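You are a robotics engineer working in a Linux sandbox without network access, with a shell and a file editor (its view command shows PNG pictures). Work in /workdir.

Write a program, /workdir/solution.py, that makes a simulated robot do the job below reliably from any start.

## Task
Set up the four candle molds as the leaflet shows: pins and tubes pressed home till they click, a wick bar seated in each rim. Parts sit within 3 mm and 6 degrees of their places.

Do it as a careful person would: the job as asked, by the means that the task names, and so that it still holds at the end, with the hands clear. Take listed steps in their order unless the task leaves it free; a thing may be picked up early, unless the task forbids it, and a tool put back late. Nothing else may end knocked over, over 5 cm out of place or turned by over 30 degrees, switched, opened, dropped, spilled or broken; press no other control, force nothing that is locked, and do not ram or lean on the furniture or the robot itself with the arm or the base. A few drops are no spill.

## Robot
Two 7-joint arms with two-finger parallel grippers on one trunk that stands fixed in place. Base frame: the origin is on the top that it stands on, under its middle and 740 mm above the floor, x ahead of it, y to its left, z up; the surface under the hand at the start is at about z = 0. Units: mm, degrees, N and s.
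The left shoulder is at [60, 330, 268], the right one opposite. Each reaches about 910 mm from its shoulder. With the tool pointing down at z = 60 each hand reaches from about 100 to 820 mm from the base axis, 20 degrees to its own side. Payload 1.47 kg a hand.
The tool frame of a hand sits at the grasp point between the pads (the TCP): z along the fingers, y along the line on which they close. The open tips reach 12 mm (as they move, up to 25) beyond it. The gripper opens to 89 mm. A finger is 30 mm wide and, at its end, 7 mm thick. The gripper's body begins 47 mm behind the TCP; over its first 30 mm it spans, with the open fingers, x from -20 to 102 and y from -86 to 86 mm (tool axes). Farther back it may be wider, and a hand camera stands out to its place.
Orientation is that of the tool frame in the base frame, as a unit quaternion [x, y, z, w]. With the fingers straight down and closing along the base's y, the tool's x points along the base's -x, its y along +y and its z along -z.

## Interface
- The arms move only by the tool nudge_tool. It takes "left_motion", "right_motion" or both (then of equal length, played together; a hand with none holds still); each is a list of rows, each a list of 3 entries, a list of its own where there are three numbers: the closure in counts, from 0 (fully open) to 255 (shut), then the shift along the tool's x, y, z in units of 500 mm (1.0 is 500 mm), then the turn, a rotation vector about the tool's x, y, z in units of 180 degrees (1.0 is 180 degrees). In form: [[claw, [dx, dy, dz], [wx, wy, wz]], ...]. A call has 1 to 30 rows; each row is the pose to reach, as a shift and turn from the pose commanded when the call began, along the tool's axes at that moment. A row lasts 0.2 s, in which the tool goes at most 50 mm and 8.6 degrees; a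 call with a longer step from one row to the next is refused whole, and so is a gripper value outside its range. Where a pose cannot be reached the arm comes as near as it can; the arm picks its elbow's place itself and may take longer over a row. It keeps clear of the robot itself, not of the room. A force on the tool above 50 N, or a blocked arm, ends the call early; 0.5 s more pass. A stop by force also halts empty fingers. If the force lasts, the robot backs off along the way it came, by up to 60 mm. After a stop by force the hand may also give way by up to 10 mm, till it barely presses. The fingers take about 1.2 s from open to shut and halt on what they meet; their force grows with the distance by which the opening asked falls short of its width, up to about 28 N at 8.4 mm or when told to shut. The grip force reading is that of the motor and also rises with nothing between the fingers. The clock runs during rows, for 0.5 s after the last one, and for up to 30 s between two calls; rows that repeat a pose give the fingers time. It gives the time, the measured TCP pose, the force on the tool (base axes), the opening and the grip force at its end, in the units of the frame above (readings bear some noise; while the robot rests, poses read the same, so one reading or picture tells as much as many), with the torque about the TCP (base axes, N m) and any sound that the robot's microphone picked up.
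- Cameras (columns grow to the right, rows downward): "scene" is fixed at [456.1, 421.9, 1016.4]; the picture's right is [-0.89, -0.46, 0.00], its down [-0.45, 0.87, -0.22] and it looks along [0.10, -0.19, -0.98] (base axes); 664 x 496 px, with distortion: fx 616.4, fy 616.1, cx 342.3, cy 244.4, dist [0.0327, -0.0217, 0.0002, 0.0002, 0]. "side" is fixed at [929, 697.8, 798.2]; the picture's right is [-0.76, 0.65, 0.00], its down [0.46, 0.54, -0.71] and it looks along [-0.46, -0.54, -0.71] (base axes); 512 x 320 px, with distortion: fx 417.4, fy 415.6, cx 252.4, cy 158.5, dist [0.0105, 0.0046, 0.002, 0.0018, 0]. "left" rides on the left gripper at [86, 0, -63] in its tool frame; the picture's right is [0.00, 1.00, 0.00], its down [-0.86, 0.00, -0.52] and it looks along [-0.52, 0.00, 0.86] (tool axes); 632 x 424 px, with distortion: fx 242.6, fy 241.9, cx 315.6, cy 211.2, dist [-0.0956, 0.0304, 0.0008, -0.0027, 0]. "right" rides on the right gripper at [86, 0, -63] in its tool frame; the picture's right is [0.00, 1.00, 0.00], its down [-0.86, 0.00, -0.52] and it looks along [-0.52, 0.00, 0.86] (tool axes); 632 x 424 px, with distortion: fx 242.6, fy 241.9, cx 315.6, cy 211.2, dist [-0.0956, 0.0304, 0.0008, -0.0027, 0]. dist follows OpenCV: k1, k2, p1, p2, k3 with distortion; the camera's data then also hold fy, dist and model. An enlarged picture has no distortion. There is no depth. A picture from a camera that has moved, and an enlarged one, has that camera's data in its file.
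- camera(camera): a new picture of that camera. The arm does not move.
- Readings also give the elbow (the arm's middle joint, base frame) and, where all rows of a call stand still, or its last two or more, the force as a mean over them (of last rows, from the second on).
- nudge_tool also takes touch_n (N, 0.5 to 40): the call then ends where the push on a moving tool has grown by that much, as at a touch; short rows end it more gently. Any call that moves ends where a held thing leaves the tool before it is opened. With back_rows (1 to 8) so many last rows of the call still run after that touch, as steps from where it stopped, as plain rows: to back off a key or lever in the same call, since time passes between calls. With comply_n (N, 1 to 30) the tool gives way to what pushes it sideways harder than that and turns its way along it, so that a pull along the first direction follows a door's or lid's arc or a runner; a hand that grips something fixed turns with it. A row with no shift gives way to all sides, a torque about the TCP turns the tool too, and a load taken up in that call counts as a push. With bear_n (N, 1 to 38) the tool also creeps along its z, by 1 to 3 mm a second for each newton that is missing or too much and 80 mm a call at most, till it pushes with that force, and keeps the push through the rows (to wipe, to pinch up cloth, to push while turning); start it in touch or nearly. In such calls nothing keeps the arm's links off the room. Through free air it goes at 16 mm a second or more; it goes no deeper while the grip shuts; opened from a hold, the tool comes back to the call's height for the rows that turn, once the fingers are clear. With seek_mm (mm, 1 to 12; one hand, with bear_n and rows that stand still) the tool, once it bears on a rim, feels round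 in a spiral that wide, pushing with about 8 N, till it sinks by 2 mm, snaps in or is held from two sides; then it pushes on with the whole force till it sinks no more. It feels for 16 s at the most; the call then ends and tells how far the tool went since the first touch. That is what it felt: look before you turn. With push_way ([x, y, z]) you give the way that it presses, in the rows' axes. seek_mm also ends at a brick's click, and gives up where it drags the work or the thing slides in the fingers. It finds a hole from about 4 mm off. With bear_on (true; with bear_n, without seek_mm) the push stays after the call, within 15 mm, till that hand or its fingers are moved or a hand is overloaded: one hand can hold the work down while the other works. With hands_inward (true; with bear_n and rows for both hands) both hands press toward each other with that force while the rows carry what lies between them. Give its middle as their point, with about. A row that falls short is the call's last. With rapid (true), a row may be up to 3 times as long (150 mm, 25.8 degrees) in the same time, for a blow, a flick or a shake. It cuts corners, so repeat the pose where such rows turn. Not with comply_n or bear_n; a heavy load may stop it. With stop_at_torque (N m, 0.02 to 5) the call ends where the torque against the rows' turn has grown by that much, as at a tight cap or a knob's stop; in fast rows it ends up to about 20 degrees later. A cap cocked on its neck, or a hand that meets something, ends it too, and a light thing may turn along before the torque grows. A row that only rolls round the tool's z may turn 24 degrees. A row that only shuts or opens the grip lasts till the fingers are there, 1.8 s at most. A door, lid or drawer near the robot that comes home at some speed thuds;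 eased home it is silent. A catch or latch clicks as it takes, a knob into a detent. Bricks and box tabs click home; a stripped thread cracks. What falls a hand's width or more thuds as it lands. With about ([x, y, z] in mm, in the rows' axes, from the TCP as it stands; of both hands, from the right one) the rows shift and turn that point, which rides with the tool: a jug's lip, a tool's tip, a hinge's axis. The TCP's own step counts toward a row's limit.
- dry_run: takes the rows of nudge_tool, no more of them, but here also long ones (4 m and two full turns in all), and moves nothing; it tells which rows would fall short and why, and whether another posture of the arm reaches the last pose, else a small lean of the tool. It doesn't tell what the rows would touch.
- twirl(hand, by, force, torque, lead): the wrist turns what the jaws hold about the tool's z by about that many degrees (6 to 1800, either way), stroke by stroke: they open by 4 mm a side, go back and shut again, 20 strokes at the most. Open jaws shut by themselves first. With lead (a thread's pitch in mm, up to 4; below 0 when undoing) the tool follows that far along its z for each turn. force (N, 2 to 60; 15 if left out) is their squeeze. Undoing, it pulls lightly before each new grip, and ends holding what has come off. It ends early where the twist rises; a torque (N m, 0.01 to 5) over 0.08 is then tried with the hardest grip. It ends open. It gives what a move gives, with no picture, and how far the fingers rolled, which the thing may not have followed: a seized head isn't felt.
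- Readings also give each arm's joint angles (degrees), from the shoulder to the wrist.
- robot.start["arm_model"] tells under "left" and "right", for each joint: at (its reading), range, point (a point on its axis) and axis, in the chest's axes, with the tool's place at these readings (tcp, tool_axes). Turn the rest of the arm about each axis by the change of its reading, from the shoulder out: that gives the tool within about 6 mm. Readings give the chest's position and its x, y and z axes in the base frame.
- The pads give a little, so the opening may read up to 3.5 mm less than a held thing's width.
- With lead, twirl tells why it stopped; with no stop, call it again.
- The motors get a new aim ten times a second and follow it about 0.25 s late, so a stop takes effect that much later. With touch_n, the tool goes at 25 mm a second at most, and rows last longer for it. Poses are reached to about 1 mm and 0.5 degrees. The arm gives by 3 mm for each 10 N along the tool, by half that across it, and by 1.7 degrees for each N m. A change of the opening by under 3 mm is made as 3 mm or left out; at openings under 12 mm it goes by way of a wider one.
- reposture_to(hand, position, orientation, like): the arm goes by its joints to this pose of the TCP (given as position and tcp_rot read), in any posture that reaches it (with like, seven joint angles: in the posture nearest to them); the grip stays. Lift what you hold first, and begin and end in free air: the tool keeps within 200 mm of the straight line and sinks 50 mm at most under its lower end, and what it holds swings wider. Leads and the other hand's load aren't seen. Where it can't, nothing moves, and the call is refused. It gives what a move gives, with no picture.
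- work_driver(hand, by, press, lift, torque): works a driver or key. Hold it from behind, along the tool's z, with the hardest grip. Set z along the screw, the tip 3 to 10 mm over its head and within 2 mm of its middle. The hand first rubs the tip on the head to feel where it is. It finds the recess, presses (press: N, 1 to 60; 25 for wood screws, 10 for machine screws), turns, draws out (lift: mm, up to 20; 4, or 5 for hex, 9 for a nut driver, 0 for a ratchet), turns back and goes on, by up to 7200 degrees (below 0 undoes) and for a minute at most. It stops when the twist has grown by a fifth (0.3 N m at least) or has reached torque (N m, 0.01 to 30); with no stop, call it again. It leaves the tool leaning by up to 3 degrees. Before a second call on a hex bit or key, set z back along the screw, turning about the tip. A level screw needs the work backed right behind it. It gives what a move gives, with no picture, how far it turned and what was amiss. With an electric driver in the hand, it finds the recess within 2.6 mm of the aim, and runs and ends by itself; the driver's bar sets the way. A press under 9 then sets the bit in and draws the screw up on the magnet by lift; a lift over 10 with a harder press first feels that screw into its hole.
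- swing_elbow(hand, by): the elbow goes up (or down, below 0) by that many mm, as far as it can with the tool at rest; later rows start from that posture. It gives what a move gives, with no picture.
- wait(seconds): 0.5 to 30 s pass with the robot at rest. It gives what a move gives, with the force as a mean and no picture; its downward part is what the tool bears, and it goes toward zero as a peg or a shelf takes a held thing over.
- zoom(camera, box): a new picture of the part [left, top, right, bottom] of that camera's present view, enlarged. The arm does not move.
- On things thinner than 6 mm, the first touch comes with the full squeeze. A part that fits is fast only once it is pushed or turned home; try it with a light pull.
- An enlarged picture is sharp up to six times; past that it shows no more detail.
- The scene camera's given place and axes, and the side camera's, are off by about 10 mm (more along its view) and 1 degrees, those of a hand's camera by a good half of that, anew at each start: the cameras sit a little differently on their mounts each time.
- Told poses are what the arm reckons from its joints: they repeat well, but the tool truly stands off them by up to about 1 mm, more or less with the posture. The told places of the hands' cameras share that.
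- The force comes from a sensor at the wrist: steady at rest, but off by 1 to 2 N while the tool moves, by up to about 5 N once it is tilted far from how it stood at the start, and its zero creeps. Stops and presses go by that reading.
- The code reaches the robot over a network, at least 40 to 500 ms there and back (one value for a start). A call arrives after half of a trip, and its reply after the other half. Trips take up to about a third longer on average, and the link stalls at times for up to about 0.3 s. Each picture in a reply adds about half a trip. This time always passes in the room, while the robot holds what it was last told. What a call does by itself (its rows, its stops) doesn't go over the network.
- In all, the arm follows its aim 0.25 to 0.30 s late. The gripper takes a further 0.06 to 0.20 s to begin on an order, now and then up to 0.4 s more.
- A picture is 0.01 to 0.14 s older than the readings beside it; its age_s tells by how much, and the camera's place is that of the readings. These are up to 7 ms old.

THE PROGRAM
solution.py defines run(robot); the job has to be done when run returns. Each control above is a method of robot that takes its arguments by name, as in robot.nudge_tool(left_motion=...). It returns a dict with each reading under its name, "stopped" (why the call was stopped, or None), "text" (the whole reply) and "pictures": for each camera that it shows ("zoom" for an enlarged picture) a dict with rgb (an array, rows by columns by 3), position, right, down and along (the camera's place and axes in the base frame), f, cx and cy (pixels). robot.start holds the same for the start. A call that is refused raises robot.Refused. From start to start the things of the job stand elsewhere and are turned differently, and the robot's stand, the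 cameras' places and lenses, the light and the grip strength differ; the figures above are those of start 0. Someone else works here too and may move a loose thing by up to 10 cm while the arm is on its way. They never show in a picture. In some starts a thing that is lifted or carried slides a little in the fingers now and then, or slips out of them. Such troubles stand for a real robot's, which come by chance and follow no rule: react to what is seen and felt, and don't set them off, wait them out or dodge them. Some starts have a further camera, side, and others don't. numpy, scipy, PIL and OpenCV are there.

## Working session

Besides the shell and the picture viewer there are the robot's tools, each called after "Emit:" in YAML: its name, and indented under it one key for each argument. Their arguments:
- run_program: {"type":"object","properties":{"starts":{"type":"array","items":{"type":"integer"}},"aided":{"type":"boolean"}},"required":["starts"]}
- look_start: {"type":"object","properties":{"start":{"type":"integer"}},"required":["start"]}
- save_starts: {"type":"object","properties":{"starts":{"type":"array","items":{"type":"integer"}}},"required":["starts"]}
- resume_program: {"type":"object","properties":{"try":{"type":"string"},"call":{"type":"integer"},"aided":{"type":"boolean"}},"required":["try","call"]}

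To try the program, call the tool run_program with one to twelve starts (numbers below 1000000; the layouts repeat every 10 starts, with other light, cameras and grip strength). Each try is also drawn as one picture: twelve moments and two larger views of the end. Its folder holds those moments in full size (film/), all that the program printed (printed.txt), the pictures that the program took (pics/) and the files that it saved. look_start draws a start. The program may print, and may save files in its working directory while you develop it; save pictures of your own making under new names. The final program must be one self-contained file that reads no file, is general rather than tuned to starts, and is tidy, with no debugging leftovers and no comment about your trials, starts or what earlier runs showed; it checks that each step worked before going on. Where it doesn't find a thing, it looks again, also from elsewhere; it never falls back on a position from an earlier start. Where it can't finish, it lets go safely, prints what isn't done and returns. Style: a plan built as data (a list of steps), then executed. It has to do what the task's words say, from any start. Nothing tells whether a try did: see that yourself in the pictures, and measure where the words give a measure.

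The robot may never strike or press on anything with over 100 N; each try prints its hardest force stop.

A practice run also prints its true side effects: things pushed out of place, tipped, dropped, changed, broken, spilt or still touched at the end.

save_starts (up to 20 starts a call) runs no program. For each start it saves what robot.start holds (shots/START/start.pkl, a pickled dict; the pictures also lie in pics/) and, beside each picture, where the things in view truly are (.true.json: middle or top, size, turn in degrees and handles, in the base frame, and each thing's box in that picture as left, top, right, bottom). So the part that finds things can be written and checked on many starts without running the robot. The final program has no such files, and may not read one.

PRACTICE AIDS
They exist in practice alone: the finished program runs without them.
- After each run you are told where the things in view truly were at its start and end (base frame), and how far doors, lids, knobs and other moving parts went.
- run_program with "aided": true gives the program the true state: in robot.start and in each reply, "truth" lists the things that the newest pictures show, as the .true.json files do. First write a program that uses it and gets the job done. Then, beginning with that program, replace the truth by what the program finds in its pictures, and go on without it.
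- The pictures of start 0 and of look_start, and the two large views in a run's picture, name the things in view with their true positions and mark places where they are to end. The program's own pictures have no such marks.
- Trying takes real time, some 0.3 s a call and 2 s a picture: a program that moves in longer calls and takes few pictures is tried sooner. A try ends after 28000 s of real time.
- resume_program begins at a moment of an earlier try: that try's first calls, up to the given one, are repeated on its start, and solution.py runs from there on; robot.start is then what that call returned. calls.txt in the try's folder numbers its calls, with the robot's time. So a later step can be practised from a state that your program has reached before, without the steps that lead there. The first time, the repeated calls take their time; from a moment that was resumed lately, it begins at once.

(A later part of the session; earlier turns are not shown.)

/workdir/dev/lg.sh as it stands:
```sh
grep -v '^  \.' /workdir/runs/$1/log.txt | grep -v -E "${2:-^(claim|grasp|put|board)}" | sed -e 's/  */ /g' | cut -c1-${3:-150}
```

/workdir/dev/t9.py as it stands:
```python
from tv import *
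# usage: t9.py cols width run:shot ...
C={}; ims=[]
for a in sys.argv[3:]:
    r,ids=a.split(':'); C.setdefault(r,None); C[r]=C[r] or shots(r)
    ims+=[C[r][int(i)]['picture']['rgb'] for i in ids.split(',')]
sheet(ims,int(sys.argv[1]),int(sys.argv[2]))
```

Emit:
run_program:
  starts: [45,47,41,42,44,46,48,49]
  aided: true

```text
start 45: the program ran to its end; ended at 324 s after 210 calls; force stops 0; side effects: none; picture: runs/027_start45/film.png
truly, at the start (base frame, mm): wick bar middle [605.0, -55.0, 15.0], turned -80.0 degrees; wick bar middle [283.0, -112.0, 15.0], turned -113.0 degrees; wick bar middle [591.0, -184.0, 15.0], turned 94.0 degrees; wick bar middle [451.0, 98.0, 9.0], turned 120.0 degrees; wick pin middle [427.0, -189.0, 66.0], turned 135.0 degrees; short mold tube middle [857.0, -451.0, 31.0], turned 155.0 degrees; wick pin middle [398.0, -160.0, 66.0], turned 135.0 degrees; tall mold tube middle [736.0, -551.0, 31.0], turned 179.0 degrees; wick pin middle [370.0, -132.0, 66.0], turned 135.0 degrees; tall mold tube middle [733.0, -229.0, 31.0], turned 78.0 degrees; wick pin middle [342.0, -104.0, 66.0], turned 135.0 degrees; short mold tube middle [915.0, -365.0, 31.0], turned -169.0 degrees; candle mold leaflet middle [377.0, -446.0, 133.0], turned 132.0 degrees; mold rack middle [602.0, -317.0, 22.0], turned 135.0 degrees; work board middle [638.0, -282.0, 17.0], turned 135.0 degrees
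truly, at the end (base frame, mm): wick bar middle [605.0, -55.0, 15.0], turned -80.0 degrees; wick bar middle [283.0, -112.0, 15.0], turned -113.0 degrees; wick bar middle [591.0, -184.0, 15.0], turned 94.0 degrees; wick bar middle [451.0, 98.0, 9.0], turned 120.0 degrees; wick pin middle [720.0, -426.0, 29.0], turned -117.0 degrees; short mold tube middle [522.0, -117.0, 31.0], turned 134.0 degrees; wick pin middle [398.0, -160.0, 66.0], turned 135.0 degrees; tall mold tube middle [736.0, -551.0, 31.0], turned 179.0 degrees; wick pin middle [370.0, -132.0, 66.0], turned 135.0 degrees; tall mold tube middle [733.0, -229.0, 32.0], turned 78.0 degrees; wick pin middle [342.0, -104.0, 66.0], turned 135.0 degrees; short mold tube middle [428.0, -24.0, 32.0], turned 152.0 degrees; candle mold leaflet middle [379.0, -449.0, 133.0], turned 132.0 degrees
Stopped because the fingers did not close properly on the wick pin. Not done: press pin 1 home; press pin 2 home; press pin 3 home; press pin 4 home; press tall tube 1 home; press tall tube 2 home; press short tube 1 home; press short tube 2 home; seat wick bar 1; seat wick bar 2; seat wick bar 3; seat wick bar 4; check the finished molds.

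start 47: the program ran to its end; ended at 1409 s after 944 calls; force stops 0; side effects: none; picture: runs/027_start47/film.png
truly, at the start (base frame, mm): wick bar middle [418.0, -26.0, 15.0], turned -65.0 degrees; wick bar middle [423.0, -110.0, 15.0], turned -110.0 degrees; wick bar middle [346.0, -197.0, 15.0], turned 177.0 degrees; wick bar middle [639.0, -56.0, 12.0], turned 83.0 degrees; wick pin middle [391.0, -153.0, 66.0], turned 135.0 degrees; short mold tube middle [930.0, -372.0, 31.0], turned -38.0 degrees; wick pin middle [363.0, -125.0, 66.0], turned 135.0 degrees; tall mold tube middle [761.0, -575.0, 31.0], turned 112.0 degrees; wick pin middle [335.0, -97.0, 66.0], turned 135.0 degrees; tall mold tube middle [648.0, -232.0, 31.0], turned 13.0 degrees; wick pin middle [306.0, -68.0, 66.0], turned 135.0 degrees; short mold tube middle [836.0, -451.0, 31.0], turned -158.0 degrees; candle mold leaflet middle [455.0, -492.0, 133.0], turned 133.0 degrees; mold rack middle [567.0, -282.0, 22.0], turned 135.0 degrees; work board middle [602.0, -246.0, 17.0], turned 135.0 degrees
truly, at the end (base frame, mm): wick bar middle [483.0, -198.0, 87.0], turned -45.0 degrees; wick bar middle [593.0, -310.0, 117.0], turned -45.0 degrees; wick bar middle [538.0, -254.0, 117.0], turned 135.0 degrees; wick bar middle [648.0, -366.0, 87.0], turned 135.0 degrees; wick pin middle [648.0, -365.0, 82.0], turned 135.0 degrees; short mold tube middle [648.0, -365.0, 54.0], turned -87.0 degrees; wick pin middle [593.0, -310.0, 82.0], turned 134.0 degrees; tall mold tube middle [593.0, -310.0, 69.0], turned -121.0 degrees; wick pin middle [539.0, -254.0, 82.0], turned 134.0 degrees; tall mold tube middle [539.0, -254.0, 69.0], turned 12.0 degrees; wick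 pin middle [484.0, -199.0, 82.0], turned 134.0 degrees; short mold tube middle [484.0, -199.0, 54.0], turned -109.0 degrees; candle mold leaflet middle [455.0, -492.0, 133.0], turned 133.0 degrees
All four molds are set up.

start 41: the program ran to its end; ended at 2143 s after 1517 calls; force stops 0; side effects: none; picture: runs/027_start41/film.png
truly, at the start (base frame, mm): wick bar middle [344.0, -186.0, 15.0], turned -153.0 degrees; wick bar middle [453.0, 100.0, 15.0], turned 9.0 degrees; wick bar middle [547.0, -23.0, 15.0], turned 112.0 degrees; wick bar middle [257.0, -26.0, 9.0], turned -114.0 degrees; wick pin middle [391.0, -153.0, 66.0], turned 135.0 degrees; short mold tube middle [789.0, -328.0, 31.0], turned 42.0 degrees; wick pin middle [363.0, -125.0, 66.0], turned 135.0 degrees; tall mold tube middle [711.0, -565.0, 31.0], turned -70.0 degrees; wick pin middle [335.0, -97.0, 66.0], turned 135.0 degrees; tall mold tube middle [646.0, -498.0, 31.0], turned 6.0 degrees; wick pin middle [306.0, -68.0, 66.0], turned 135.0 degrees; short mold tube middle [851.0, -378.0, 31.0], turned 135.0 degrees; work board middle [602.0, -246.0, 17.0], turned 135.0 degrees; mold rack middle [567.0, -282.0, 22.0], turned 135.0 degrees; candle mold leaflet middle [395.0, -515.0, 133.0], turned 133.0 degrees
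truly, at the end (base frame, mm): wick bar middle [649.0, -366.0, 87.0], turned 135.0 degrees; wick bar middle [484.0, -200.0, 87.0], turned -45.0 degrees; wick bar middle [595.0, -310.0, 117.0], turned 135.0 degrees; wick bar middle [539.0, -255.0, 117.0], turned 135.0 degrees; wick pin middle [650.0, -365.0, 82.0], turned 135.0 degrees; short mold tube middle [650.0, -365.0, 54.0], turned 17.0 degrees; wick pin middle [595.0, -310.0, 82.0], turned 135.0 degrees; tall mold tube middle [595.0, -310.0, 69.0], turned -179.0 degrees; wick pin middle [540.0, -255.0, 82.0], turned 136.0 degrees; tall mold tube middle [540.0, -255.0, 69.0], turned -15.0 degrees; wick pin middle [485.0, -200.0, 82.0], turned 135.0 degrees; short mold tube middle [485.0, -200.0, 54.0], turned -82.0 degrees; candle mold leaflet middle [395.0, -515.0, 133.0], turned 133.0 degrees
All four molds are set up.

start 42: the program ran to its end; ended at 1633 s after 1094 calls; force stops 0; side effects: none; picture: runs/027_start42/film.png
truly, at the start (base frame, mm): wick bar middle [520.0, -88.0, 14.0], turned -122.0 degrees; wick bar middle [315.0, 96.0, 9.0], turned 66.0 degrees; wick bar middle [544.0, -284.0, 15.0], turned 155.0 degrees; wick bar middle [330.0, -15.0, 15.0], turned -20.0 degrees; wick pin middle [285.0, -188.0, 66.0], turned 135.0 degrees; short mold tube middle [573.0, -495.0, 31.0], turned -42.0 degrees; wick pin middle [257.0, -160.0, 66.0], turned 135.0 degrees; tall mold tube middle [648.0, -419.0, 31.0], turned 35.0 degrees; wick pin middle [229.0, -132.0, 66.0], turned 135.0 degrees; tall mold tube middle [766.0, -371.0, 31.0], turned -110.0 degrees; wick pin middle [200.0, -104.0, 66.0], turned 135.0 degrees; short mold tube middle [864.0, -472.0, 28.0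], turned -127.0 degrees; mold rack middle [461.0, -317.0, 22.0], turned 135.0 degrees; work board middle [496.0, -281.0, 17.0], turned 135.0 degrees; candle mold leaflet middle [277.0, -524.0, 133.0], turned 144.0 degrees
truly, at the end (base frame, mm): wick bar middle [488.0, -343.0, 117.0], turned 135.0 degrees; wick bar middle [377.0, -233.0, 87.0], turned -45.0 degrees; wick bar middle [544.0, -398.0, 87.0], turned 135.0 degrees; wick bar middle [433.0, -288.0, 117.0], turned -45.0 degrees; wick pin middle [543.0, -399.0, 82.0], turned 135.0 degrees; short mold tube middle [543.0, -399.0, 54.0], turned 27.0 degrees; wick pin middle [488.0, -344.0, 82.0], turned 135.0 degrees; tall mold tube middle [488.0, -344.0, 69.0], turned -81.0 degrees; wick pin middle [433.0, -289.0, 82.0], turned 135.0 degrees; tall mold tube middle [433.0, -289.0, 69.0], turned -106.0 degrees; wick pin middle [378.0, -234.0, 82.0], turned 141.0 degrees; short mold tube middle [378.0, -234.0, 54.0], turned -168.0 degrees; candle mold leaflet middle [277.0, -524.0, 133.0], turned 144.0 degrees
All four molds are set up.

start 44: the program ran to its end; ended at 1536 s after 1089 calls; force stops 0; side effects: none; picture: runs/027_start44/film.png
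truly, at the start (base frame, mm): wick bar middle [538.0, -93.0, 12.0], turned 23.0 degrees; wick bar middle [325.0, -112.0, 15.0], turned 60.0 degrees; wick bar middle [578.0, -200.0, 15.0], turned 170.0 degrees; wick bar middle [180.0, -159.0, 15.0], turned -161.0 degrees; wick pin middle [320.0, -224.0, 66.0], turned 135.0 degrees; short mold tube middle [702.0, -414.0, 31.0], turned 50.0 degrees; wick pin middle [292.0, -196.0, 66.0], turned 135.0 degrees; tall mold tube middle [654.0, -306.0, 31.0], turned -158.0 degrees; wick pin middle [264.0, -167.0, 66.0], turned 135.0 degrees; tall mold tube middle [791.0, -337.0, 28.0], turned 144.0 degrees; wick pin middle [236.0, -139.0, 66.0], turned 135.0 degrees; short mold tube middle [727.0, -622.0, 31.0], turned 113.0 degrees; candle mold leaflet middle [294.0, -555.0, 133.0], turned 122.0 degrees; mold rack middle [496.0, -352.0, 22.0], turned 135.0 degrees; work board middle [532.0, -317.0, 17.0], turned 135.0 degrees
truly, at the end (base frame, mm): wick bar middle [539.0, -92.0, 11.0], turned 24.0 degrees; wick bar middle [325.0, -112.0, 15.0], turned 60.0 degrees; wick bar middle [579.0, -199.0, 15.0], turned 170.0 degrees; wick bar middle [181.0, -159.0, 15.0], turned -161.0 degrees; wick pin middle [579.0, -435.0, 82.0], turned 136.0 degrees; short mold tube middle [702.0, -414.0, 32.0], turned 50.0 degrees; wick pin middle [524.0, -380.0, 82.0], turned 135.0 degrees; tall mold tube middle [524.0, -380.0, 69.0], turned -131.0 degrees; wick pin middle [469.0, -325.0, 82.0], turned 135.0 degrees; tall mold tube middle [547.0, -260.0, 31.0], turned -30.0 degrees; wick pin middle [414.0, -269.0, 82.0], turned 135.0 degrees; short mold tube middle [727.0, -622.0, 32.0], turned 113.0 degrees; candle mold leaflet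 middle [294.0, -555.0, 133.0], turned 122.0 degrees
Stopped because no good hold on a tall tube. Not done: press tall tube 2 home; press short tube 1 home; press short tube 2 home; seat wick bar 1; seat wick bar 2; seat wick bar 3; seat wick bar 4; check the finished molds.

start 46: the program ran to its end; ended at 1160 s after 727 calls; force stops 0; side effects: none; picture: runs/027_start46/film.png
truly, at the start (base frame, mm): wick bar middle [249.0, 144.0, 15.0], turned 179.0 degrees; wick bar middle [152.0, 246.0, 9.0], turned 54.0 degrees; wick bar middle [572.0, 254.0, 15.0], turned -31.0 degrees; wick bar middle [500.0, 78.0, 15.0], turned 163.0 degrees; wick pin middle [335.0, 118.0, 66.0], turned -180.0 degrees; short mold tube middle [902.0, 149.0, 31.0], turned -145.0 degrees; wick pin middle [295.0, 118.0, 66.0], turned -180.0 degrees; tall mold tube middle [652.0, 308.0, 31.0], turned -136.0 degrees; wick pin middle [255.0, 118.0, 66.0], turned -180.0 degrees; tall mold tube middle [759.0, 334.0, 31.0], turned 153.0 degrees; wick pin middle [215.0, 118.0, 66.0], turned -180.0 degrees; short mold tube middle [798.0, 76.0, 31.0], turned -152.0 degrees; candle mold leaflet middle [493.0, -131.0, 133.0], turned 176.0 degrees; work board middle [550.0, 202.0, 17.0], turned 180.0 degrees; mold rack middle [550.0, 152.0, 22.0], turned 180.0 degrees
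truly, at the end (base frame, mm): wick bar middle [512.0, 152.0, 117.0], turned -180.0 degrees; wick bar middle [434.0, 152.0, 87.0], turned 0.0 degrees; wick bar middle [668.0, 151.0, 87.0], turned 0.0 degrees; wick bar middle [590.0, 151.0, 117.0], turned -180.0 degrees; wick pin middle [667.0, 152.0, 82.0], turned -173.0 degrees; short mold tube middle [667.0, 152.0, 54.0], turned -74.0 degrees; wick pin middle [589.0, 152.0, 82.0], turned -175.0 degrees; tall mold tube middle [589.0, 152.0, 69.0], turned -90.0 degrees; wick pin middle [511.0, 152.0, 82.0], turned -174.0 degrees; tall mold tube middle [511.0, 152.0, 69.0], turned -52.0 degrees; wick pin middle [433.0, 152.0, 82.0], turned 172.0 degrees; short mold tube middle [433.0, 152.0, 54.0], turned -73.0 degrees
All four molds are set up.

start 48: the program ran to its end; ended at 1062 s after 712 calls; force stops 0; side effects: none; picture: runs/027_start48/film.png
truly, at the start (base frame, mm): wick bar middle [639.0, -110.0, 15.0], turned 139.0 degrees; wick bar middle [414.0, -214.0, 12.0], turned 41.0 degrees; wick bar middle [692.0, -60.0, 15.0], turned 174.0 degrees; wick bar middle [509.0, 120.0, 15.0], turned -11.0 degrees; wick pin middle [427.0, -118.0, 66.0], turned 135.0 degrees; short mold tube middle [733.0, -506.0, 31.0], turned 156.0 degrees; wick pin middle [398.0, -90.0, 66.0], turned 135.0 degrees; tall mold tube middle [851.0, -427.0, 31.0], turned -167.0 degrees; wick pin middle [370.0, -61.0, 66.0], turned 135.0 degrees; tall mold tube middle [938.0, -335.0, 31.0], turned -129.0 degrees; wick pin middle [342.0, -33.0, 66.0], turned 135.0 degrees; short mold tube middle [742.0, -231.0, 31.0], turned 96.0 degrees; candle mold leaflet middle [419.0, -472.0, 133.0], turned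 140.0 degrees; mold rack middle [602.0, -246.0, 22.0], turned 135.0 degrees; work board middle [638.0, -211.0, 17.0], turned 135.0 degrees
truly, at the end (base frame, mm): wick bar middle [684.0, -329.0, 87.0], turned 135.0 degrees; wick bar middle [574.0, -219.0, 117.0], turned -45.0 degrees; wick bar middle [629.0, -274.0, 117.0], turned 135.0 degrees; wick bar middle [519.0, -164.0, 87.0], turned -45.0 degrees; wick pin middle [685.0, -329.0, 82.0], turned 135.0 degrees; short mold tube middle [685.0, -329.0, 54.0], turned -115.0 degrees; wick pin middle [630.0, -274.0, 82.0], turned 136.0 degrees; tall mold tube middle [630.0, -274.0, 69.0], turned -109.0 degrees; wick pin middle [575.0, -219.0, 82.0], turned 146.0 degrees; tall mold tube middle [575.0, -219.0, 69.0], turned -110.0 degrees; wick pin middle [520.0, -164.0, 82.0], turned 136.0 degrees; short mold tube middle [520.0, -164.0, 54.0], turned -12.0 degrees; candle mold leaflet middle [419.0, -472.0, 133.0], turned 140.0 degrees
All four molds are set up.

start 49: the program ran to its end; ended at 624 s after 385 calls; force stops 0; side effects: none; picture: runs/027_start49/film.png
truly, at the start (base frame, mm): wick bar middle [570.0, 94.0, 7.0], turned -37.0 degrees; wick bar middle [346.0, -1.0, 15.0], turned -42.0 degrees; wick bar middle [517.0, -322.0, 11.0], turned 105.0 degrees; wick bar middle [585.0, -16.0, 15.0], turned -68.0 degrees; wick pin middle [391.0, -82.0, 66.0], turned 135.0 degrees; short mold tube middle [722.0, -190.0, 31.0], turned 24.0 degrees; wick pin middle [363.0, -54.0, 66.0], turned 135.0 degrees; tall mold tube middle [604.0, -399.0, 30.0], turned -41.0 degrees; wick pin middle [334.0, -26.0, 66.0], turned 135.0 degrees; tall mold tube middle [837.0, -229.0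, 31.0], turned 77.0 degrees; wick pin middle [306.0, 2.0, 66.0], turned 135.0 degrees; short mold tube middle [931.0, -398.0, 29.0], turned 61.0 degrees; candle mold leaflet middle [453.0, -483.0, 133.0], turned 133.0 degrees; mold rack middle [567.0, -211.0, 22.0], turned 135.0 degrees; work board middle [602.0, -175.0, 17.0], turned 135.0 degrees
truly, at the end (base frame, mm): wick bar middle [570.0, 94.0, 7.0], turned -37.0 degrees; wick bar middle [347.0, -1.0, 15.0], turned -42.0 degrees; wick bar middle [517.0, -322.0, 11.0], turned 106.0 degrees; wick bar middle [586.0, -16.0, 15.0], turned -68.0 degrees; wick pin middle [667.0, -236.0, 24.0], turned 89.0 degrees; short mold tube middle [722.0, -190.0, 32.0], turned 24.0 degrees; wick pin middle [363.0, -54.0, 66.0], turned 135.0 degrees; tall mold tube middle [603.0, -399.0, 30.0], turned -42.0 degrees; wick pin middle [334.0, -26.0, 66.0], turned 135.0 degrees; tall mold tube middle [837.0, -229.0, 31.0], turned 77.0 degrees; wick pin middle [306.0, 3.0, 66.0], turned 135.0 degrees; short mold tube middle [931.0, -398.0, 29.0], turned 61.0 degrees; candle mold leaflet middle [453.0, -483.0, 133.0], turned 133.0 degrees
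Stopped because the wick pin does not stand in its place. Not done: press pin 1 home; press pin 2 home; press pin 3 home; press pin 4 home; press tall tube 1 home; press tall tube 2 home; press short tube 1 home; press short tube 2 home; seat wick bar 1; seat wick bar 2; seat wick bar 3; seat wick bar 4; check the finished molds.
```

```bash
cd /workdir/dev; for s in 41 42 44 46 47 48; do echo "-- $s"; sh lg.sh 027_start$s zzz 150 | grep -E 'SETBACK' | cut -c12- | uniq -c; done; echo; sh lg.sh 027_start45 '^(board)' 165 | tail -n +13 | head -70
```

```text
-- 41
      5  the wick bar does not go into its place
-- 42
      1  the part slipped out of the fingers
      2  the tall tube is not where it was
      1  no steady view of the short tube
      1  the wick bar does not go into its place
-- 44
      1  the wick pin does not go into its place
      6  no good hold on a tall tube
-- 46
-- 47
      1  the wick pin does not go into its place
-- 48

claim wick bar [605.8 -56.4 15.5] y99.7 t6.5 T[605.0, -55.0, 15.0] y-80.0 t0 0.77
=== STEP search [] 0 call 52
=== STEP clear [] 0 call 52
cornered ['short tube [ 914.5 -366.4 31. ] y99.5 t91.0 T[915.0, -365.0, 31.0] y-169.0 t90']
grasp short tube [ 856. -452. 31.8] y65.7 t90.1 T[857.0, -451.0, 31.0] y155.0 t90 cost 4.0 tilt 32 open 86 (56, 64) False [ -6. 58. -3. 63. -14. 29. 28.]
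locate short tube [ 856.1 -452.6 31.9] y64.6 t89.7 T[857.0, -451.0, 31.0] y155.0 t90 0.9 moved [ 0.1 -0.5 0.1]
grasp short tube [ 856.1 -452.6 31.9] y64.6 t89.7 T[857.0, -451.0, 31.0] y155.0 t90 cost 4.0 tilt 32 open 86 (56, 64) False [ -7. 58. -1. 62. -17. 30. 31.]
put [ 524.1 -119.6 8. ] cost 1.7 [ 22. 19. 14. 122. -53. 48. 120.]
in hand [[ 5.2 -0.6 -2.2]
 [-0.2 0. -0.2]] 0.83
down at 5.5
locate short tube [ 519.7 -113.7 33.9] y42.0 t83.7 T[522.0, -117.0, 31.0] y134.0 t90 0.6 moved [-4.8 5.5 -2.8]
cornered ['short tube [ 914.5 -366.4 31. ] y99.5 t91.0 T[915.0, -365.0, 31.0] y-169.0 t90']
grasp short tube [ 914.5 -366.4 31. ] y99.5 t91.0 T[915.0, -365.0, 31.0] y-169.0 t90 cost 4.8 tilt 60 open 86 (56, 64) False [ 31. 97. -88. 61. 147. 45. -66.]
locate short tube [ 913.7 -366.3 32.1] y101.7 t89.8 T[915.0, -365.0, 31.0] y-169.0 t90 0.77 moved [-0.8 0. 1.1]
grasp short tube [ 913.7 -366.3 32.1] y101.7 t89.8 T[915.0, -365.0, 31.0] y-169.0 t90 cost 5.5 tilt 60 open 86 (56, 64) False [ 30. 93. -81. 63. 145. 46. -72.]
put [428.6 -24.2 8. ] cost 3.0 [ 54. 52. 21. 103. 100. -80. -25.]
in hand [[ 0.2 0.1 1. ]
 [-0.4 0. 0.3]] 0.78
down at 0.5
locate short tube [426.1 -24.4 32.7] y61.5 t89.8 T[428.0, -24.0, 32.0] y152.0 t90 0.69 moved [-2.6 -0.3 1.1]
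cornered []
=== STEP fill ['wick pin', (3, 2, 1, 0)] 0 call 103
grasp wick pin [ 427. -189.6 65.5] y67.0 t0.7 T[427.0, -189.0, 66.0] y135.0 t1 cost 0 tilt 1 open 24 (2.5, 6) True [ 11. -10. 10. 138. 1. 53. -115.]
locate wick pin [ 426.3 -189.5 65.5] y77.8 t1.4 T[427.0, -189.0, 66.0] y135.0 t1 0.75 moved [-0.7 0.1 -0.1]
grasp wick pin [ 426.3 -189.5 65.5] y77.8 t1.4 T[427.0, -189.0, 66.0] y135.0 t1 cost 0 tilt 1 open 24 (2.5, 6) True [ -1. -11. 22. 137. 4. 53. -116.]
fill wick pin 3 [ -7. 34. 1. 79. -1. 67. -141.]
tip [-11. -4.5 -0. ] 0.61
mold [-0.7 0.5 0. ] 0.54
lowered 0 0 11.5 above floor inf torque [0.0, 0.1, 0.02]
lowered 1 0 11.2 above floor inf torque [-0.02, 0.11, 0.03]
lowered -1 0 11.4 above floor inf torque [0.03, 0.04, 0.02]
lowered 0 1 11.3 above floor inf torque [0.01, 0.04, 0.02]
lowered 0 -1 11.4 above floor inf torque [0.02, 0.06, 0.02]
lowered 2 0 -1.2 above floor inf torque [-0.02, 0.13, 0.03]
!!! SETBACK the wick pin does not stand in its place
=== STEP fill ['wick pin', (3, 2, 1, 0)] 1 call 159
grasp wick pin [ 683.9 -400.2 81.5] y127.1 t0.0 T[705.0, -421.0, 104.0] y135.0 t1 cost 0 tilt 0 open 24 (2.5, 6) True [ -7. 33. 1. 78. -1. 69. -141.]
locate wick pin [ 687.4 -398.1 81.5] y-126.4 t2.0 T[720.0, -426.0, 29.0] y-117.0 t110 0.44 moved [3.5 2.1 0. ]
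grasp wick pin [ 687.4 -398.1 81.5] y-126.4 t2.0 T[720.0, -426.0, 29.0] y-117.0 t110 cost 0 tilt 2 open 24 (2.5, 6) True [ -10. 33. 5. 79. -1. 67. -141.]
!!! SETBACK the fingers did not close properly on the wick pin
=== STEP fill ['wick pin', (3, 2, 1, 0)] 2 call 169
grasp wick pin [ 687.4 -398.1 81.5] y-126.4 t2.0 T[720.0, -426.0, 29.0] y-117.0 t110 cost 0 tilt 2 open 24 (2.5, 6) True [ -10. 33. 5. 79. -1. 67. -141.]
locate wick pin [ 688.1 -398.8 81.6] y-119.9 t2.1 T[720.0, -426.0, 29.0] y-117.0 t110 0.48 moved [ 0.7 -0.7 0. ]
grasp wick pin [ 688.1 -398.8 81.6] y-119.9 t2.1 T[720.0, -426.0, 29.0] y-117.0 t110 cost 0 tilt 2 open 24 (2.5, 6) True [ -11. 33. 5. 78. -1. 68. -141.]
!!! SETBACK the fingers did not close properly on the wick pin
=== STEP fill ['wick pin', (3, 2, 1, 0)] 3 call 178
grasp wick pin [ 688.1 -398.8 81.6] y-119.9 t2.1 T[720.0, -426.0, 29.0] y-117.0 t110 cost 0 tilt 2 open 24 (2.5, 6) True [ -11. 33. 5. 78. -1. 68. -141.]
locate wick pin [ 688.7 -399.6 81.6] y-113.2 t2.2 T[720.0, -426.0, 29.0] y-117.0 t110 0.48 moved [ 0.6 -0.7 0. ]
grasp wick pin [ 688.7 -399.6 81.6] y-113.2 t2.2 T[720.0, -426.0, 29.0] y-117.0 t110 cost 0 tilt 2 open 24 (2.5, 6) True [ -11. 34. 6. 78. -1. 68. -141.]
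!!! SETBACK the fingers did not close properly on the wick pin
=== STEP fill ['wick pin', (3, 2, 1, 0)] 4 call 187
grasp wick pin [ 688.7 -399.6 81.6] y-113.2 t2.2 T[720.0, -426.0, 29.0] y-117.0 t110 cost 0 tilt 2 open 24 (2.5, 6) True [ -11. 34. 6. 78. -1. 68. -141.]
locate wick pin [ 689.3 -399.9 81.6] y-108.1 t2.2 T[720.0, -426.0, 29.0] y-117.0 t110 0.46 moved [ 0.6 -0.3 0. ]
grasp wick pin [ 689.3 -399.9 81.6] y-108.1 t2.2 T[720.0, -426.0, 29.0] y-117.0 t110 cost 0 tilt 2 open 24 (2.5, 6) True [ -11. 34. 6. 77. -1. 69. -141.]
!!! SETBACK the fingers did not close properly on the wick pin
=== STEP fill ['wick pin', (3, 2, 1, 0)] 5 call 196
grasp wick pin [ 689.3 -399.9 81.6] y-108.1 t2.2 T[720.0, -426.0, 29.0] y-117.0 t110 cost 0 tilt 2 open 24 (2.5, 6) True [ -11. 34. 6. 77. -1. 69. -141.]
locate wick pin [ 689.6 -400.2 81.6] y-106.2 t2.2 T[720.0, -426.0, 29.0] y-117.0 t110 0.45 moved [ 0.3 -0.3 0. ]
grasp wick pin [ 689.6 -400.2 81.6] y-106.2 t2.2 T[720.0, -426.0, 29.0] y-117.0 t110 cost 0 tilt 2 open 24 (2.5, 6) True [ -12. 34. 6. 77. -1. 69. -141.]
!!! SETBACK the fingers did not close properly on the wick pin
real 402 cpu 50 calls 210 shots 23
```

```bash
cd /workdir/dev; sh lg.sh 027_start49 '^(board)' 135 | tail -n +15 | grep -v -E '^(grasp|lowered)' | head -70; grep -B1 '^tip' /workdir/runs/027_start45/log.txt /workdir/runs/027_start49/log.txt | grep shot | sed 's/.*start//; s/\/log.*shot//'; for r in /workdir/runs/02[67]*; do echo $(basename $r) $(grep '^tip' $r/log.txt | sed 's/tip//; s/  */ /g'); done
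```

```text
claim short tube [ 628.3 -247.3 50.7] y44.4 t90.9 T[722.0, -190.0, 31.0] y24.0 t90 0.35
claim short tube [ 582.9 -195.6 47.5] y44.9 t101.7 T[722.0, -190.0, 31.0] y24.0 t90 0.43
=== STEP clear [] 0 call 83
cornered []
=== STEP fill ['wick pin', (3, 2, 1, 0)] 0 call 83
locate wick pin [392.6 -80.5 65.4] y52.2 t1.3 T[391.0, -82.0, 66.0] y135.0 t1 0.76 moved [-0.2 0.6 -0.1]
fill wick pin 3 [ -13. 28. 21. 91. -11. 63. -124.]
tip [-4.3 -2.6 -0. ] 0.47
mold [-0.3 0. 0. ] 0.5
!!! SETBACK the wick pin does not stand in its place
=== STEP fill ['wick pin', (3, 2, 1, 0)] 1 call 162
locate wick pin [ 654.7 -288.8 81.5] y55.7 t4.9 T[655.0, -291.0, 83.0] y161.0 t6 0.64 moved [ 3.8 3.3 -0. ]
fill wick pin 3 [ -9. 28. 15. 91. -8. 63. -127.]
tip [-1.3 1.8 0. ] 0.52
mold [0.3 0.2 0. ] 0.5
!!! SETBACK the wick pin does not stand in its place
=== STEP fill ['wick pin', (3, 2, 1, 0)] 2 call 187
locate wick pin [ 651.2 -294.8 81.5] y-138.5 t2.6 T[651.0, -299.0, 83.0] y146.0 t6 0.72 moved [-0.5 -2.9 0. ]
fill wick pin 3 [ -8. 27. 14. 91. -7. 63. -126.]
tip [-6.2 -2.6 -0. ] 0.49
mold [0.2 0.2 0. ] 0.48
!!! SETBACK the wick pin does not go into its place
=== STEP fill ['wick pin', (3, 2, 1, 0)] 3 call 259
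fill wick pin 3 [ -6. 29. 11. 87. -3. 66. -129.]
tip [7.3 4.3 0. ] 0.56
mold [0.3 0.3 0. ] 0.51
touch 0.5
 bear 12 [ 2.5 -0.9 -1.6] [ 0.8 -1.6 10.6] 0.0 0
 bear 17 [ 4.7 0.6 -2.5] [ 0.1 0. 16.4] 0.0 0
 bear 22 [ 5.9 2. -3. ] [-0.3 0.9 21.7] 0.0 0
 bear 26 [ -0.2 -0.4 -28.2] [ 0.1 -0.5 0. ] 0.0 0
locate wick pin [ 646.6 -290.5 81.4] y177.3 t2.4 T[644.0, -293.0, 83.0] y159.0 t6 0.4 moved [-5. 1.3 -0.1]
!!! SETBACK the wick pin is not where it was
=== STEP fill ['wick pin', (3, 2, 1, 0)] 4 call 301
claim wick pin [ 515. -160.4 39.3] y-25.4 t69.9 T[363.0, -54.0, 66.0] y135.0 t1 0.26
claim wick pin [ 648.2 -339.6 42.6] y89.2 t78.2 T[644.0, -293.0, 83.0] y159.0 t6 0.69
!!! SETBACK the wick pin is not where it was
=== STEP fill ['wick pin', (3, 2, 1, 0)] 5 call 323
claim wick pin [ 647.4 -287. 81.6] y157.9 t4.4 T[646.0, -290.0, 83.0] y151.0 t6 0.63
locate wick pin [ 649.1 -286.7 81.5] y147.2 t6.3 T[646.0, -290.0, 83.0] y151.0 t6 0.81 moved [ 1.7 0.3 -0. ]
fill wick pin 3 [ 19. 28. -19. 92. 9. 62. 148.]
tip [-8.7 0.6 -0. ] 0.33
mold [0.3 0.2 0. ] 0.68
!!! SETBACK the wick pin does not stand in its place
real 824 cpu 56 calls 385 shots 31
45 17
49 15
49 17
49 19
49 20
49 30
026_start30 [-0.1 -0.2 0. ] 0.53 [-0.2 0.3 0. ] 0.53 [-0.8 0.2 0. ] 0.56 [-0.7 0.1 -0. ] 0.55
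026_start35
027_start41 [-0.3 -0. 0. ] 0.36 [-0.6 -0.3 0. ] 0.56 [-0.5 -0.3 0. ] 0.53 [-1.3 -0. 0. ] 0.56
027_start42 [-2.9 1. -0. ] 0.37 [0.1 0.6 0. ] 0.53 [-0.8 0.5 0. ] 0.55 [-0.9 0.8 0. ] 0.52
027_start44 [-3.9 5.4 -0. ] 0.49 [ 6.4 -4. 0. ] 0.52 [-1.4 1.1 0. ] 0.56 [-1. 1.1 0. ] 0.57 [-0.7 1.3 0. ] 0.55
027_start45 [-11. -4.5 -0. ] 0.61
027_start46 [-0.2 0.3 0. ] 0.51 [-0.3 0.2 0. ] 0.52 [0.5 0.6 0. ] 0.52 [-0.4 0. -0. ] 0.5
027_start47 [-6. -5. -0.] 0.57 [7.2 4.3 0. ] 0.54 [-0.7 -0.4 0. ] 0.57 [-1.4 -1.1 0. ] 0.58 [-1.2 -1.3 0. ] 0.58
027_start48 [-2.3 -0.2 -0. ] 0.5 [-1.2 -0. 0. ] 0.54 [-1. 0.5 0. ] 0.55 [-2.1 0.2 0. ] 0.56
027_start49 [-4.3 -2.6 -0. ] 0.47 [-1.3 1.8 0. ] 0.52 [-6.2 -2.6 -0. ] 0.49 [7.3 4.3 0. ] 0.56 [-8.7 0.6 -0. ] 0.33
```

```bash
cd /workdir/dev; for r in 44 47 42 48; do echo $r $(grep -B1 '^tip' /workdir/runs/027_start$r/log.txt | grep shot | sed 's/.*shot//'); done; python t9.py 3 480 027_start45:17,18 027_start49:15,17,19,20
```

```text
44 11 12 14 16 18
47 11 12 14 16 18
42 16 18 20 22
48 11 14 16 18
```

View /workdir/dev/a.png

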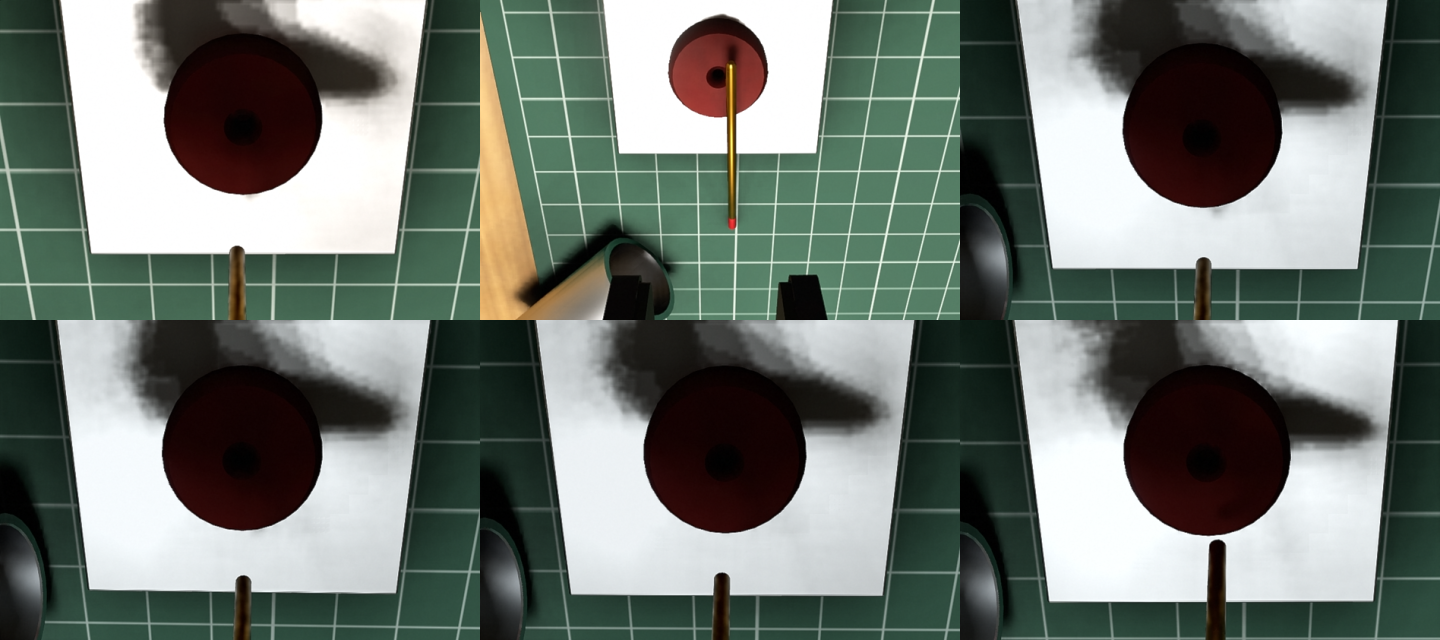

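```bash
cd /workdir/dev; sh lg.sh 027_start44 '^(board|claim|in hand| \[| bear)' 175 | awk '/STEP fill ..tall/{n++} n>=2' | head -34; echo; sh lg.sh 027_start41 zzz 130 | sed -n '/wick bar., (3/,$p' | grep -E '^(in hand|mold|lowered|fill|!!!|check)' | sed 's/above floor.*//; s/lowered//' | tr '\n' '|' | sed 's/fill wick/\nfill/g' | cut -c1-330; for r in /workdir/runs/02[67]*; do echo $(basename $r) $(grep '^  bear.* 1$' $r/log.txt | awk '{print $2}'); done
```

```text
=== STEP fill ['tall tube', (1, 2)] 0 call 329
grasp tall tube [ 792. -335.8 27.4] y54.7 t98.3 T[792.0, -337.0, 28.0] y145.0 t99 cost 0.5 tilt 36 open 70 (43, 49) False [-22. 52. 22. 74. 23. 42. -81.]
locate tall tube [ 792.4 -335.9 28.2] y54.3 t96.3 T[792.0, -337.0, 28.0] y145.0 t99 0.74 moved [ 0.4 -0.1 0.8]
grasp tall tube [ 792.4 -335.9 28.2] y54.3 t96.3 T[792.0, -337.0, 28.0] y145.0 t99 cost 0.5 tilt 38 open 70 (43, 49) False [-23. 52. 21. 75. 26. 41. -84.]
put [ 556.6 -269.1 6.8] cost 1.7 [ 15. 44. 9. 78. -32. 98. -29.]
down at 1.6
locate tall tube [ 556.5 -266.8 52. ] y-131.6 t0.4 T[556.0, -268.0, 53.0] y148.0 t180 0.65 moved [-1.1 2.5 -1.4]
grasp tall tube [ 556.5 -266.8 52. ] y-131.6 t0.4 T[556.0, -268.0, 53.0] y148.0 t180 cost 0 tilt 0 open 68 (43, 49) True [ -1. 10. 9. 116. -1. 54. -52.]
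locate tall tube [ 557. -266.7 54.1] y46.4 t0.2 T[556.0, -268.0, 53.0] y148.0 t180 0.75 moved [0.5 0.1 2.1]
grasp tall tube [ 557. -266.7 54.1] y46.4 t0.2 T[556.0, -268.0, 53.0] y148.0 t180 cost 0 tilt 0 open 68 (43, 49) True [ 1. 10. 6. 116. -2. 55. 113.]
locate tall tube [ 555.6 -267.5 53.9] y-78.5 t0.2 T[556.0, -268.0, 53.0] y148.0 t180 0.83 moved [-1.4 -0.8 -0.2]
grasp tall tube [ 555.6 -267.5 53.9] y-78.5 t0.2 T[556.0, -268.0, 53.0] y148.0 t180 cost 0 tilt 0 open 68 (43, 49) True [ 10. 9. -4. 116. 1. 54. 111.]
fill tall tube 1 [ 23. -14. -20. 124. -5. 69. 111.]
mold [0.1 0.2 0. ] 0.89
lowered 0 0 13.7 above floor 12.0 torque [-0.11, -0.04, 0.0]
lowered 1 0 1.6 above floor -0.1 torque [-0.11, 0.06, -0.02]
put [ 546. -258.5 6.8] cost 1.1 [ 14. 9. -6. 118. 1. 53. 108.]
down at 1.6
locate tall tube [ 547.6 -258.1 54.1] y102.2 t179.8 T[548.0, -259.0, 53.0] y155.0 t180 0.82 moved [1.1 0.8 0.7]
grasp tall tube [ 547.6 -258.1 54.1] y102.2 t179.8 T[548.0, -259.0, 53.0] y155.0 t180 cost 0.0 tilt 38 open 70 (43, 49) False [ 0. 43. 1. 75. 13. 98. 19.]
locate tall tube [ 547.3 -258.6 52.2] y140.8 t179.9 T[548.0, -259.0, 53.0] y155.0 t180 0.66 moved [-0.3 -0.5 -1.9]
grasp tall tube [ 547.3 -258.6 52.2] y140.8 t179.9 T[548.0, -259.0, 53.0] y155.0 t180 cost 0.0 tilt 38 open 70 (43, 49) False [ 1. 43. 1. 75. 13. 98. 19.]
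put [ 546. -258.5 6.8] cost 1.1 [ 28. 50. -6. 75. -25. 98. 148.]
down at 1.2
locate tall tube [ 542.4 -253.9 27.7] y60.0 t90.6 T[543.0, -257.0, 32.0] y-30.0 t90 0.66 moved [-3.8 4.1 -3.2]
grasp tall tube [ 542.4 -253.9 27.7] y-120.0 t89.4 T[543.0, -257.0, 32.0] y-30.0 t90 cost 5.6 tilt 45 open 70 (43, 49) False [ 26. 39. -7. 89. -23. 88. 148.]
locate tall tube [ 542.4 -254.3 30.1] y59.1 t86.0 T[543.0, -257.0, 32.0] y-30.0 t90 0.74 moved [ 0.1 -0.4 2.4]
grasp tall tube [ 542.4 -254.3 30.1] y-120.9 t94.0 T[543.0, -257.0, 32.0] y-30.0 t90 cost 5.6 tilt 40 open 70 (43, 49) False [ 24. 36. -6. 93. -21. 84. 148.]
put [ 546. -258.5 6.8] cost 0.2 [ 24. 39. -5. 90. -24. 87. 148.]
down at 3.0
locate tall tube [ 549.8 -261.1 31. ] y59.9 t89.2 T[550.0, -263.0, 32.0] y-30.0 t90 0.75 moved [ 4.1 -2.8 -1.9]
grasp tall tube [ 549.8 -261.1 31. ] y-120.1 t90.8 T[550.0, -263.0, 32.0] y-30.0 t90 cost 5.6 tilt 43 open 70 (43, 49) False [ 23. 38. -4. 89. -24. 88. 148.]
locate tall tube [ 549.9 -261.3 32. ] y-120.2 t88.9 T[550.0, -263.0, 32.0] y-30.0 t90 0.8 moved [ 0.1 -0.2 1. ]
grasp tall tube [ 549.9 -261.3 32. ] y-120.2 t88.9 T[550.0, -263.0, 32.0] y-30.0 t90 cost 5.6 tilt 45 open 70 (43, 49) False [ 24. 40. -5. 87. -25. 90. 148.]


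fill bar 3 [-5. 25. 2. 89. -1. 66. 42.]|in hand [[-1.9 -0.7 0.2]|mold [-0. -0.8 0.1] 0.58| 0 0 57.0 | 1 0 57.9 | -1 0 55.3 | 0 1 58.1 | 0 -1 57.8 | 2 0 59.2 | -2 0 0.7 |check wick bar [ 650.7 -366.6 86.9] y-45.0 t0.0 T[649.0, -365.0, 87.0] y135.0 t0 [-0.9 -0.4 0. -0.1 -0.2 -0.6] 0.87|
fill bar 2 [ -3. 14. 5. 105. -1. 61. 48.]|in hand [[-3.3 -1. 0.4]|mold [ 0.2 -0.9 0.2] 0.64| 0 0 26.8 | 1 0 28.9 | -1 0 26.2 | 0 1 28.7 | 0 -1 26.7 | 2 0 28.8 | -2 0 2.1 |check wick bar [ 595.7 -311.6 116.9] y135.0 t0.0 T[595.0, -310.0, 117.0] y135.0 t0 [-0.4 -0.3 -0. -0. -0.4 -0. ] 0.88|in hand [[ 0.3 -1.1 -1.1]|
fill bar 1 [ 7. 5. 2. 117. -0. 58. 54.]|in hand [[-0.8 -1. 0.8]|mold [ 0.1 -0.6 0.2] 0.59| 0 0 27.4 | 1 0 28.6 | -1 0 25.9 | 0 1 27.2 | 0 -1 27.1 | 2 0 28.6 | -2 0 1.7 |check wick bar [ 540.5 -256.2 116.9] y-45.0 t0.0 T[539.0, -255.0, 117.0] y135.0 t0 [-0.3 -0.8 -0. 0.1 -0.1 -0.1] 0.91|
fill bar 0 [ 7. -3. 10. 126. 0. 57. 62.]|in hand [[-2.7 -1. 0.9]|mold [ 0.1 -0.7 0.1] 0.65| 0 0 57.4 | 1 0 58.2 | -1 0 56.1 | 0 1 57.6 | 0 -1 57.2 | 2 0 58.6 | -2 0 54.8 | 1 1 58.5 | -1 1 56.4 | 1 -1 58.8 | -1 -1 54.9 |!!! SETBACK the wick bar does not go into its place|
fill bar 0 [ 9. -3. 8. 126. -0. 57. 62.]|in hand [[-0.2 -0. 0. ]|mold [-0. -0.7 0.1] 0.63| 0 0 56.5 | 1 0 58.5 | -1 0 53.7 | 0 1 57.4 | 0 -1 56.5 | 2 0 58.7 | -2 0 41.1 | 1 1 58.5 | -1 1 56.7 | 1 -1 58.6 | -1 -1 55.9 |!!! SETBACK the wick bar does not go into its place|
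fill bar 0 [ 13. -3. 4. 126. -1. 57. 62.]|in hand [[-0.3 -0. 0.2]|mold [ 0.1 -0.6 0.1] 0.66| 0 0 56.9 | 1 0 58.3 | -1 0 56.7 | 0 1 58.3 | 0 -1 57.5 | 2 0 58.1 | -2 0 53.5 | 1 1 58.2 | -1 1 56.6 | 1 -1 58.3 | -1 -1 55.9 |!!! SETBACK the wick bar does not go into its place|
fill bar 0 [ 17. -3. -0. 126. -1. 57. 63.]|in hand [[-0.1 0. -0. ]|mold [ 0.2 -1. 0.1] 0.65| 0 0 57.6 | 1 0 58.4 | -1 0 56.7 | 0 1 58.3 | 0 -1 58.2 | 2 0 58.2 | -2 0 53.4 | 1 1 58.3 | -1 1 56.5 | 1 -1 58.2 | -1 -1 55.8 |!!! SETBACK the wick bar does not go into its place|
fill bar 0 [ 18. -3. -1. 126. -1. 57. 63.]|in hand [[ 0.8 -0.1 -1.1]|mold [ 0.3 -0.9 0.1] 0.64| 0 0 58.1 | 1 0 59.1 | -1 0 56.7 | 0 1 58.5 | 0 -1 57.4 | 2 0 59.1 | -2 0 48.3 | 1 1 59.3 | -1 1 57.4 | 1 -1 58.3 | -1 -1 55.0 |!!! SETBACK the wick bar does not go into its place|
fill bar 0 [ 0. -2. 16. 125. 1. 57. 61.]|in hand [[-0.3 -0. 0.6]|mold [-0.1 -0.7 0.1] 0.61| 0 0 56.6 | 1 0 58.7 | -1 0 54.7 | 0 1 57.0 | 0 -1 57.0 | 2 0 58.6 | -2 0 -0.4 |check wick bar [ 485.1 -201.1 86.9] y-45.0 t0.0 T[484.0, -200.0, 87.0] y-45.0 t0 [-0.5 -0.6 -0.1 0.2 0. -0. ] 0.91|check wick bar [ 595.7 -311.6 116.9] y135.0 
026_start30 17 17 17 17 17 22 22 17
026_start35
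027_start41 17 17 17 17 22 26 17 22
027_start42 12 17 17 12 17 22 17 26
027_start44 17 17 17 17 22
027_start45
027_start46 17 17 17 17 30 26 22 22
027_start47 17 17 17 17 30 26 22 30
027_start48 17 17 17 17 22 22 26 17
027_start49
```

```bash
cd /workdir/dev; for r in 025_start10 025_start3 026_start30 027_start41 027_start42 027_start46 027_start47 027_start48; do echo "$r $(grep -o 'fix \[.*' /workdir/runs/$r/log.txt | head -1) $(grep -o '^board \[[^]]*\]' /workdir/runs/$r/log.txt | head -1| sed 's/  */ /g')"; sh lg.sh $r zzz 130 | sed -n '/wick bar., (3/,$p' | awk '/^fill wick/{f=1;s=""} f&&/^in hand/{s=s $0} f&&/^mold/{s=s $0} f&&/^lowered/{l=$2" "$3" "$4; if($2==0&&$3==0)z=$4} f&&/^(FILLED|!!!)/{print "    ",s,"first",z,"last",l; f=0}' | head -4; done
```

```text
025_start10 fix [-3.96, 0.17, -7.28, -0.37, 0.17, -0.09] board [548.8 201.4 -0.3]
     in hand [[-0.4 0.3 0.3]mold [0.5 0.6 0.1] 0.64 first -0.6 last 0 0 -0.6
     in hand [[-0.7 0.3 1.6]mold [-0.3 -0.3 0.2] 0.55 first 1.5 last 0 0 1.5
025_start3 fix [-0.68, -2.62, -0.19, 0.45, 0.2, 0.5] board [ 603.2 -246.7 -0. ]
     in hand [[-2.3 -0.1 0.3]mold [-0.2 -0.3 0.1] 0.62 first 56.7 last -1 0 0.1
026_start30 fix [0.01, -1.18, -1.2, -0.21, -0.63, 0.26] board [549.4 201.6 -0.6]
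     in hand [[-0.4 -0. 0.6]mold [ 0.2 -0.2 0.1] 0.55 first 0.3 last 0 0 0.3
     in hand [[-0.9 -0.1 1.2]mold [ 0.4 -0. 0.1] 0.57 first 0.3 last 0 0 0.3
     in hand [[-0.6 -0.2 0.9]mold [ 0.4 -0.1 0.1] 0.55 first 24.8 last -1 0 0.0
     in hand [[-0.7 -0.1 -0.4]mold [0.1 0.2 0.1] 0.58 first 38.6 last -1 0 -0.2
027_start41 fix [-2.51, -1.08, -1.74, -0.15, 0.21, -0.58] board [ 603.5 -248.2 -0.1]
     in hand [[-1.9 -0.7 0.2]mold [-0. -0.8 0.1] 0.58 first 57.0 last -2 0 0.7
     in hand [[-3.3 -1. 0.4]mold [ 0.2 -0.9 0.2] 0.64 first 26.8 last -2 0 2.1
     in hand [[-0.8 -1. 0.8]mold [ 0.1 -0.6 0.2] 0.59 first 27.4 last -2 0 1.7
     in hand [[-2.7 -1. 0.9]mold [ 0.1 -0.7 0.1] 0.65 first 57.4 last -1 -1 54.9
027_start42 fix [-0.82, -2.07, -1.09, 0.23, 0.18, -0.12] board [ 497.3 -280.3 -0.2]
     in hand [[-0.3 1.2 1.8]mold [-0.4 0.1 -0. ] 0.53 first 56.8 last -1 -1 58.3
     in hand [[ 0.1 0.1 0.2]mold [-0.3 0.1 -0. ] 0.57 first 56.5 last 1 1 1.0
     in hand [[-0. 1.4 0.9]mold [-0.6 0.4 -0. ] 0.66 first 26.8 last 1 1 0.6
     in hand [[-0.2 1.4 1.8]mold [-0.5 0.3 0. ] 0.64 first 25.4 last 1 1 -0.3
027_start46 fix [0.63, 4.35, -5.11, -0.84, 0.08, 0.18] board [549.9 202.5 -0.9]
     in hand [[-1. 0.4 0. ]mold [-0.2 -0.7 0.1] 0.57 first 0.1 last 0 0 0.1
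     in hand [[-0.7 0.3 -0. ]mold [-0.3 -0.5 0.2] 0.6 first 1.5 last 0 0 1.5
     in hand [[-1.5 0.4 0.7]mold [-1. 0.1 0.2] 0.62 first -0.9 last 0 0 -0.9
     in hand [[-0.6 0.3 0.8]mold [-1.2 0.3 0.1] 0.61 first -0.6 last 0 0 -0.6
027_start47 fix [3.74, 5.24, -13.89, 0.24, -0.01, 0.28] board [ 599.3 -244.8 -0.1]
     in hand [[ 0.4 -0.1 0.1]mold [-0.9 -0.6 0.1] 0.56 first 47.2 last 1 0 -1.1
     in hand [[ 1.6 -0. 0.8]mold [-0.8 -0.9 0.2] 0.66 first -0.5 last 0 0 -0.5
     in hand [[-1.1 -0.1 1.1]mold [-0.3 -0.3 0.1] 0.66 first -1.0 last 0 0 -1.0
     in hand [[-0.1 -0.1 0.4]mold [ 0.2 -0.4 0.1] 0.54 first 1.3 last 0 0 1.3
027_start48 fix [-0.53, -0.57, 9.71, -0.15, -0.5, -0.09] board [ 636.6 -210.3 0. ]
     in hand [[ 1.6 0.7 0.7]mold [-0.8 -0.2 0.1] 0.54 first 56.3 last 1 0 0.7
     in hand [[ 1.8 0.7 1.8]mold [-0.9 -0.2 0.2] 0.61 first 25.4 last 1 0 -0.4
     in hand [[ 1. 0.7 1.6]mold [-0.9 -0.1 0.2] 0.63 first 22.1 last 1 0 -0.1
     in hand [[ 1.5 0.6 1.3]mold [-0.9 -0.2 0.1] 0.64 first 53.3 last 1 0 -0.6
```

```bash
cd /workdir/dev; for r in 41 48; do echo $(grep -B4 '^mold' /workdir/runs/027_start$r/log.txt | grep shot | sed 's/.*shot//'); done
```

```text
11 13 15 17 22 28 44 49 52 62 64 69 79 81 84 90 93 94 95 96 97 98
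11 14 16 18 23 24 29 37 38 49 54 56 59 62 65
```

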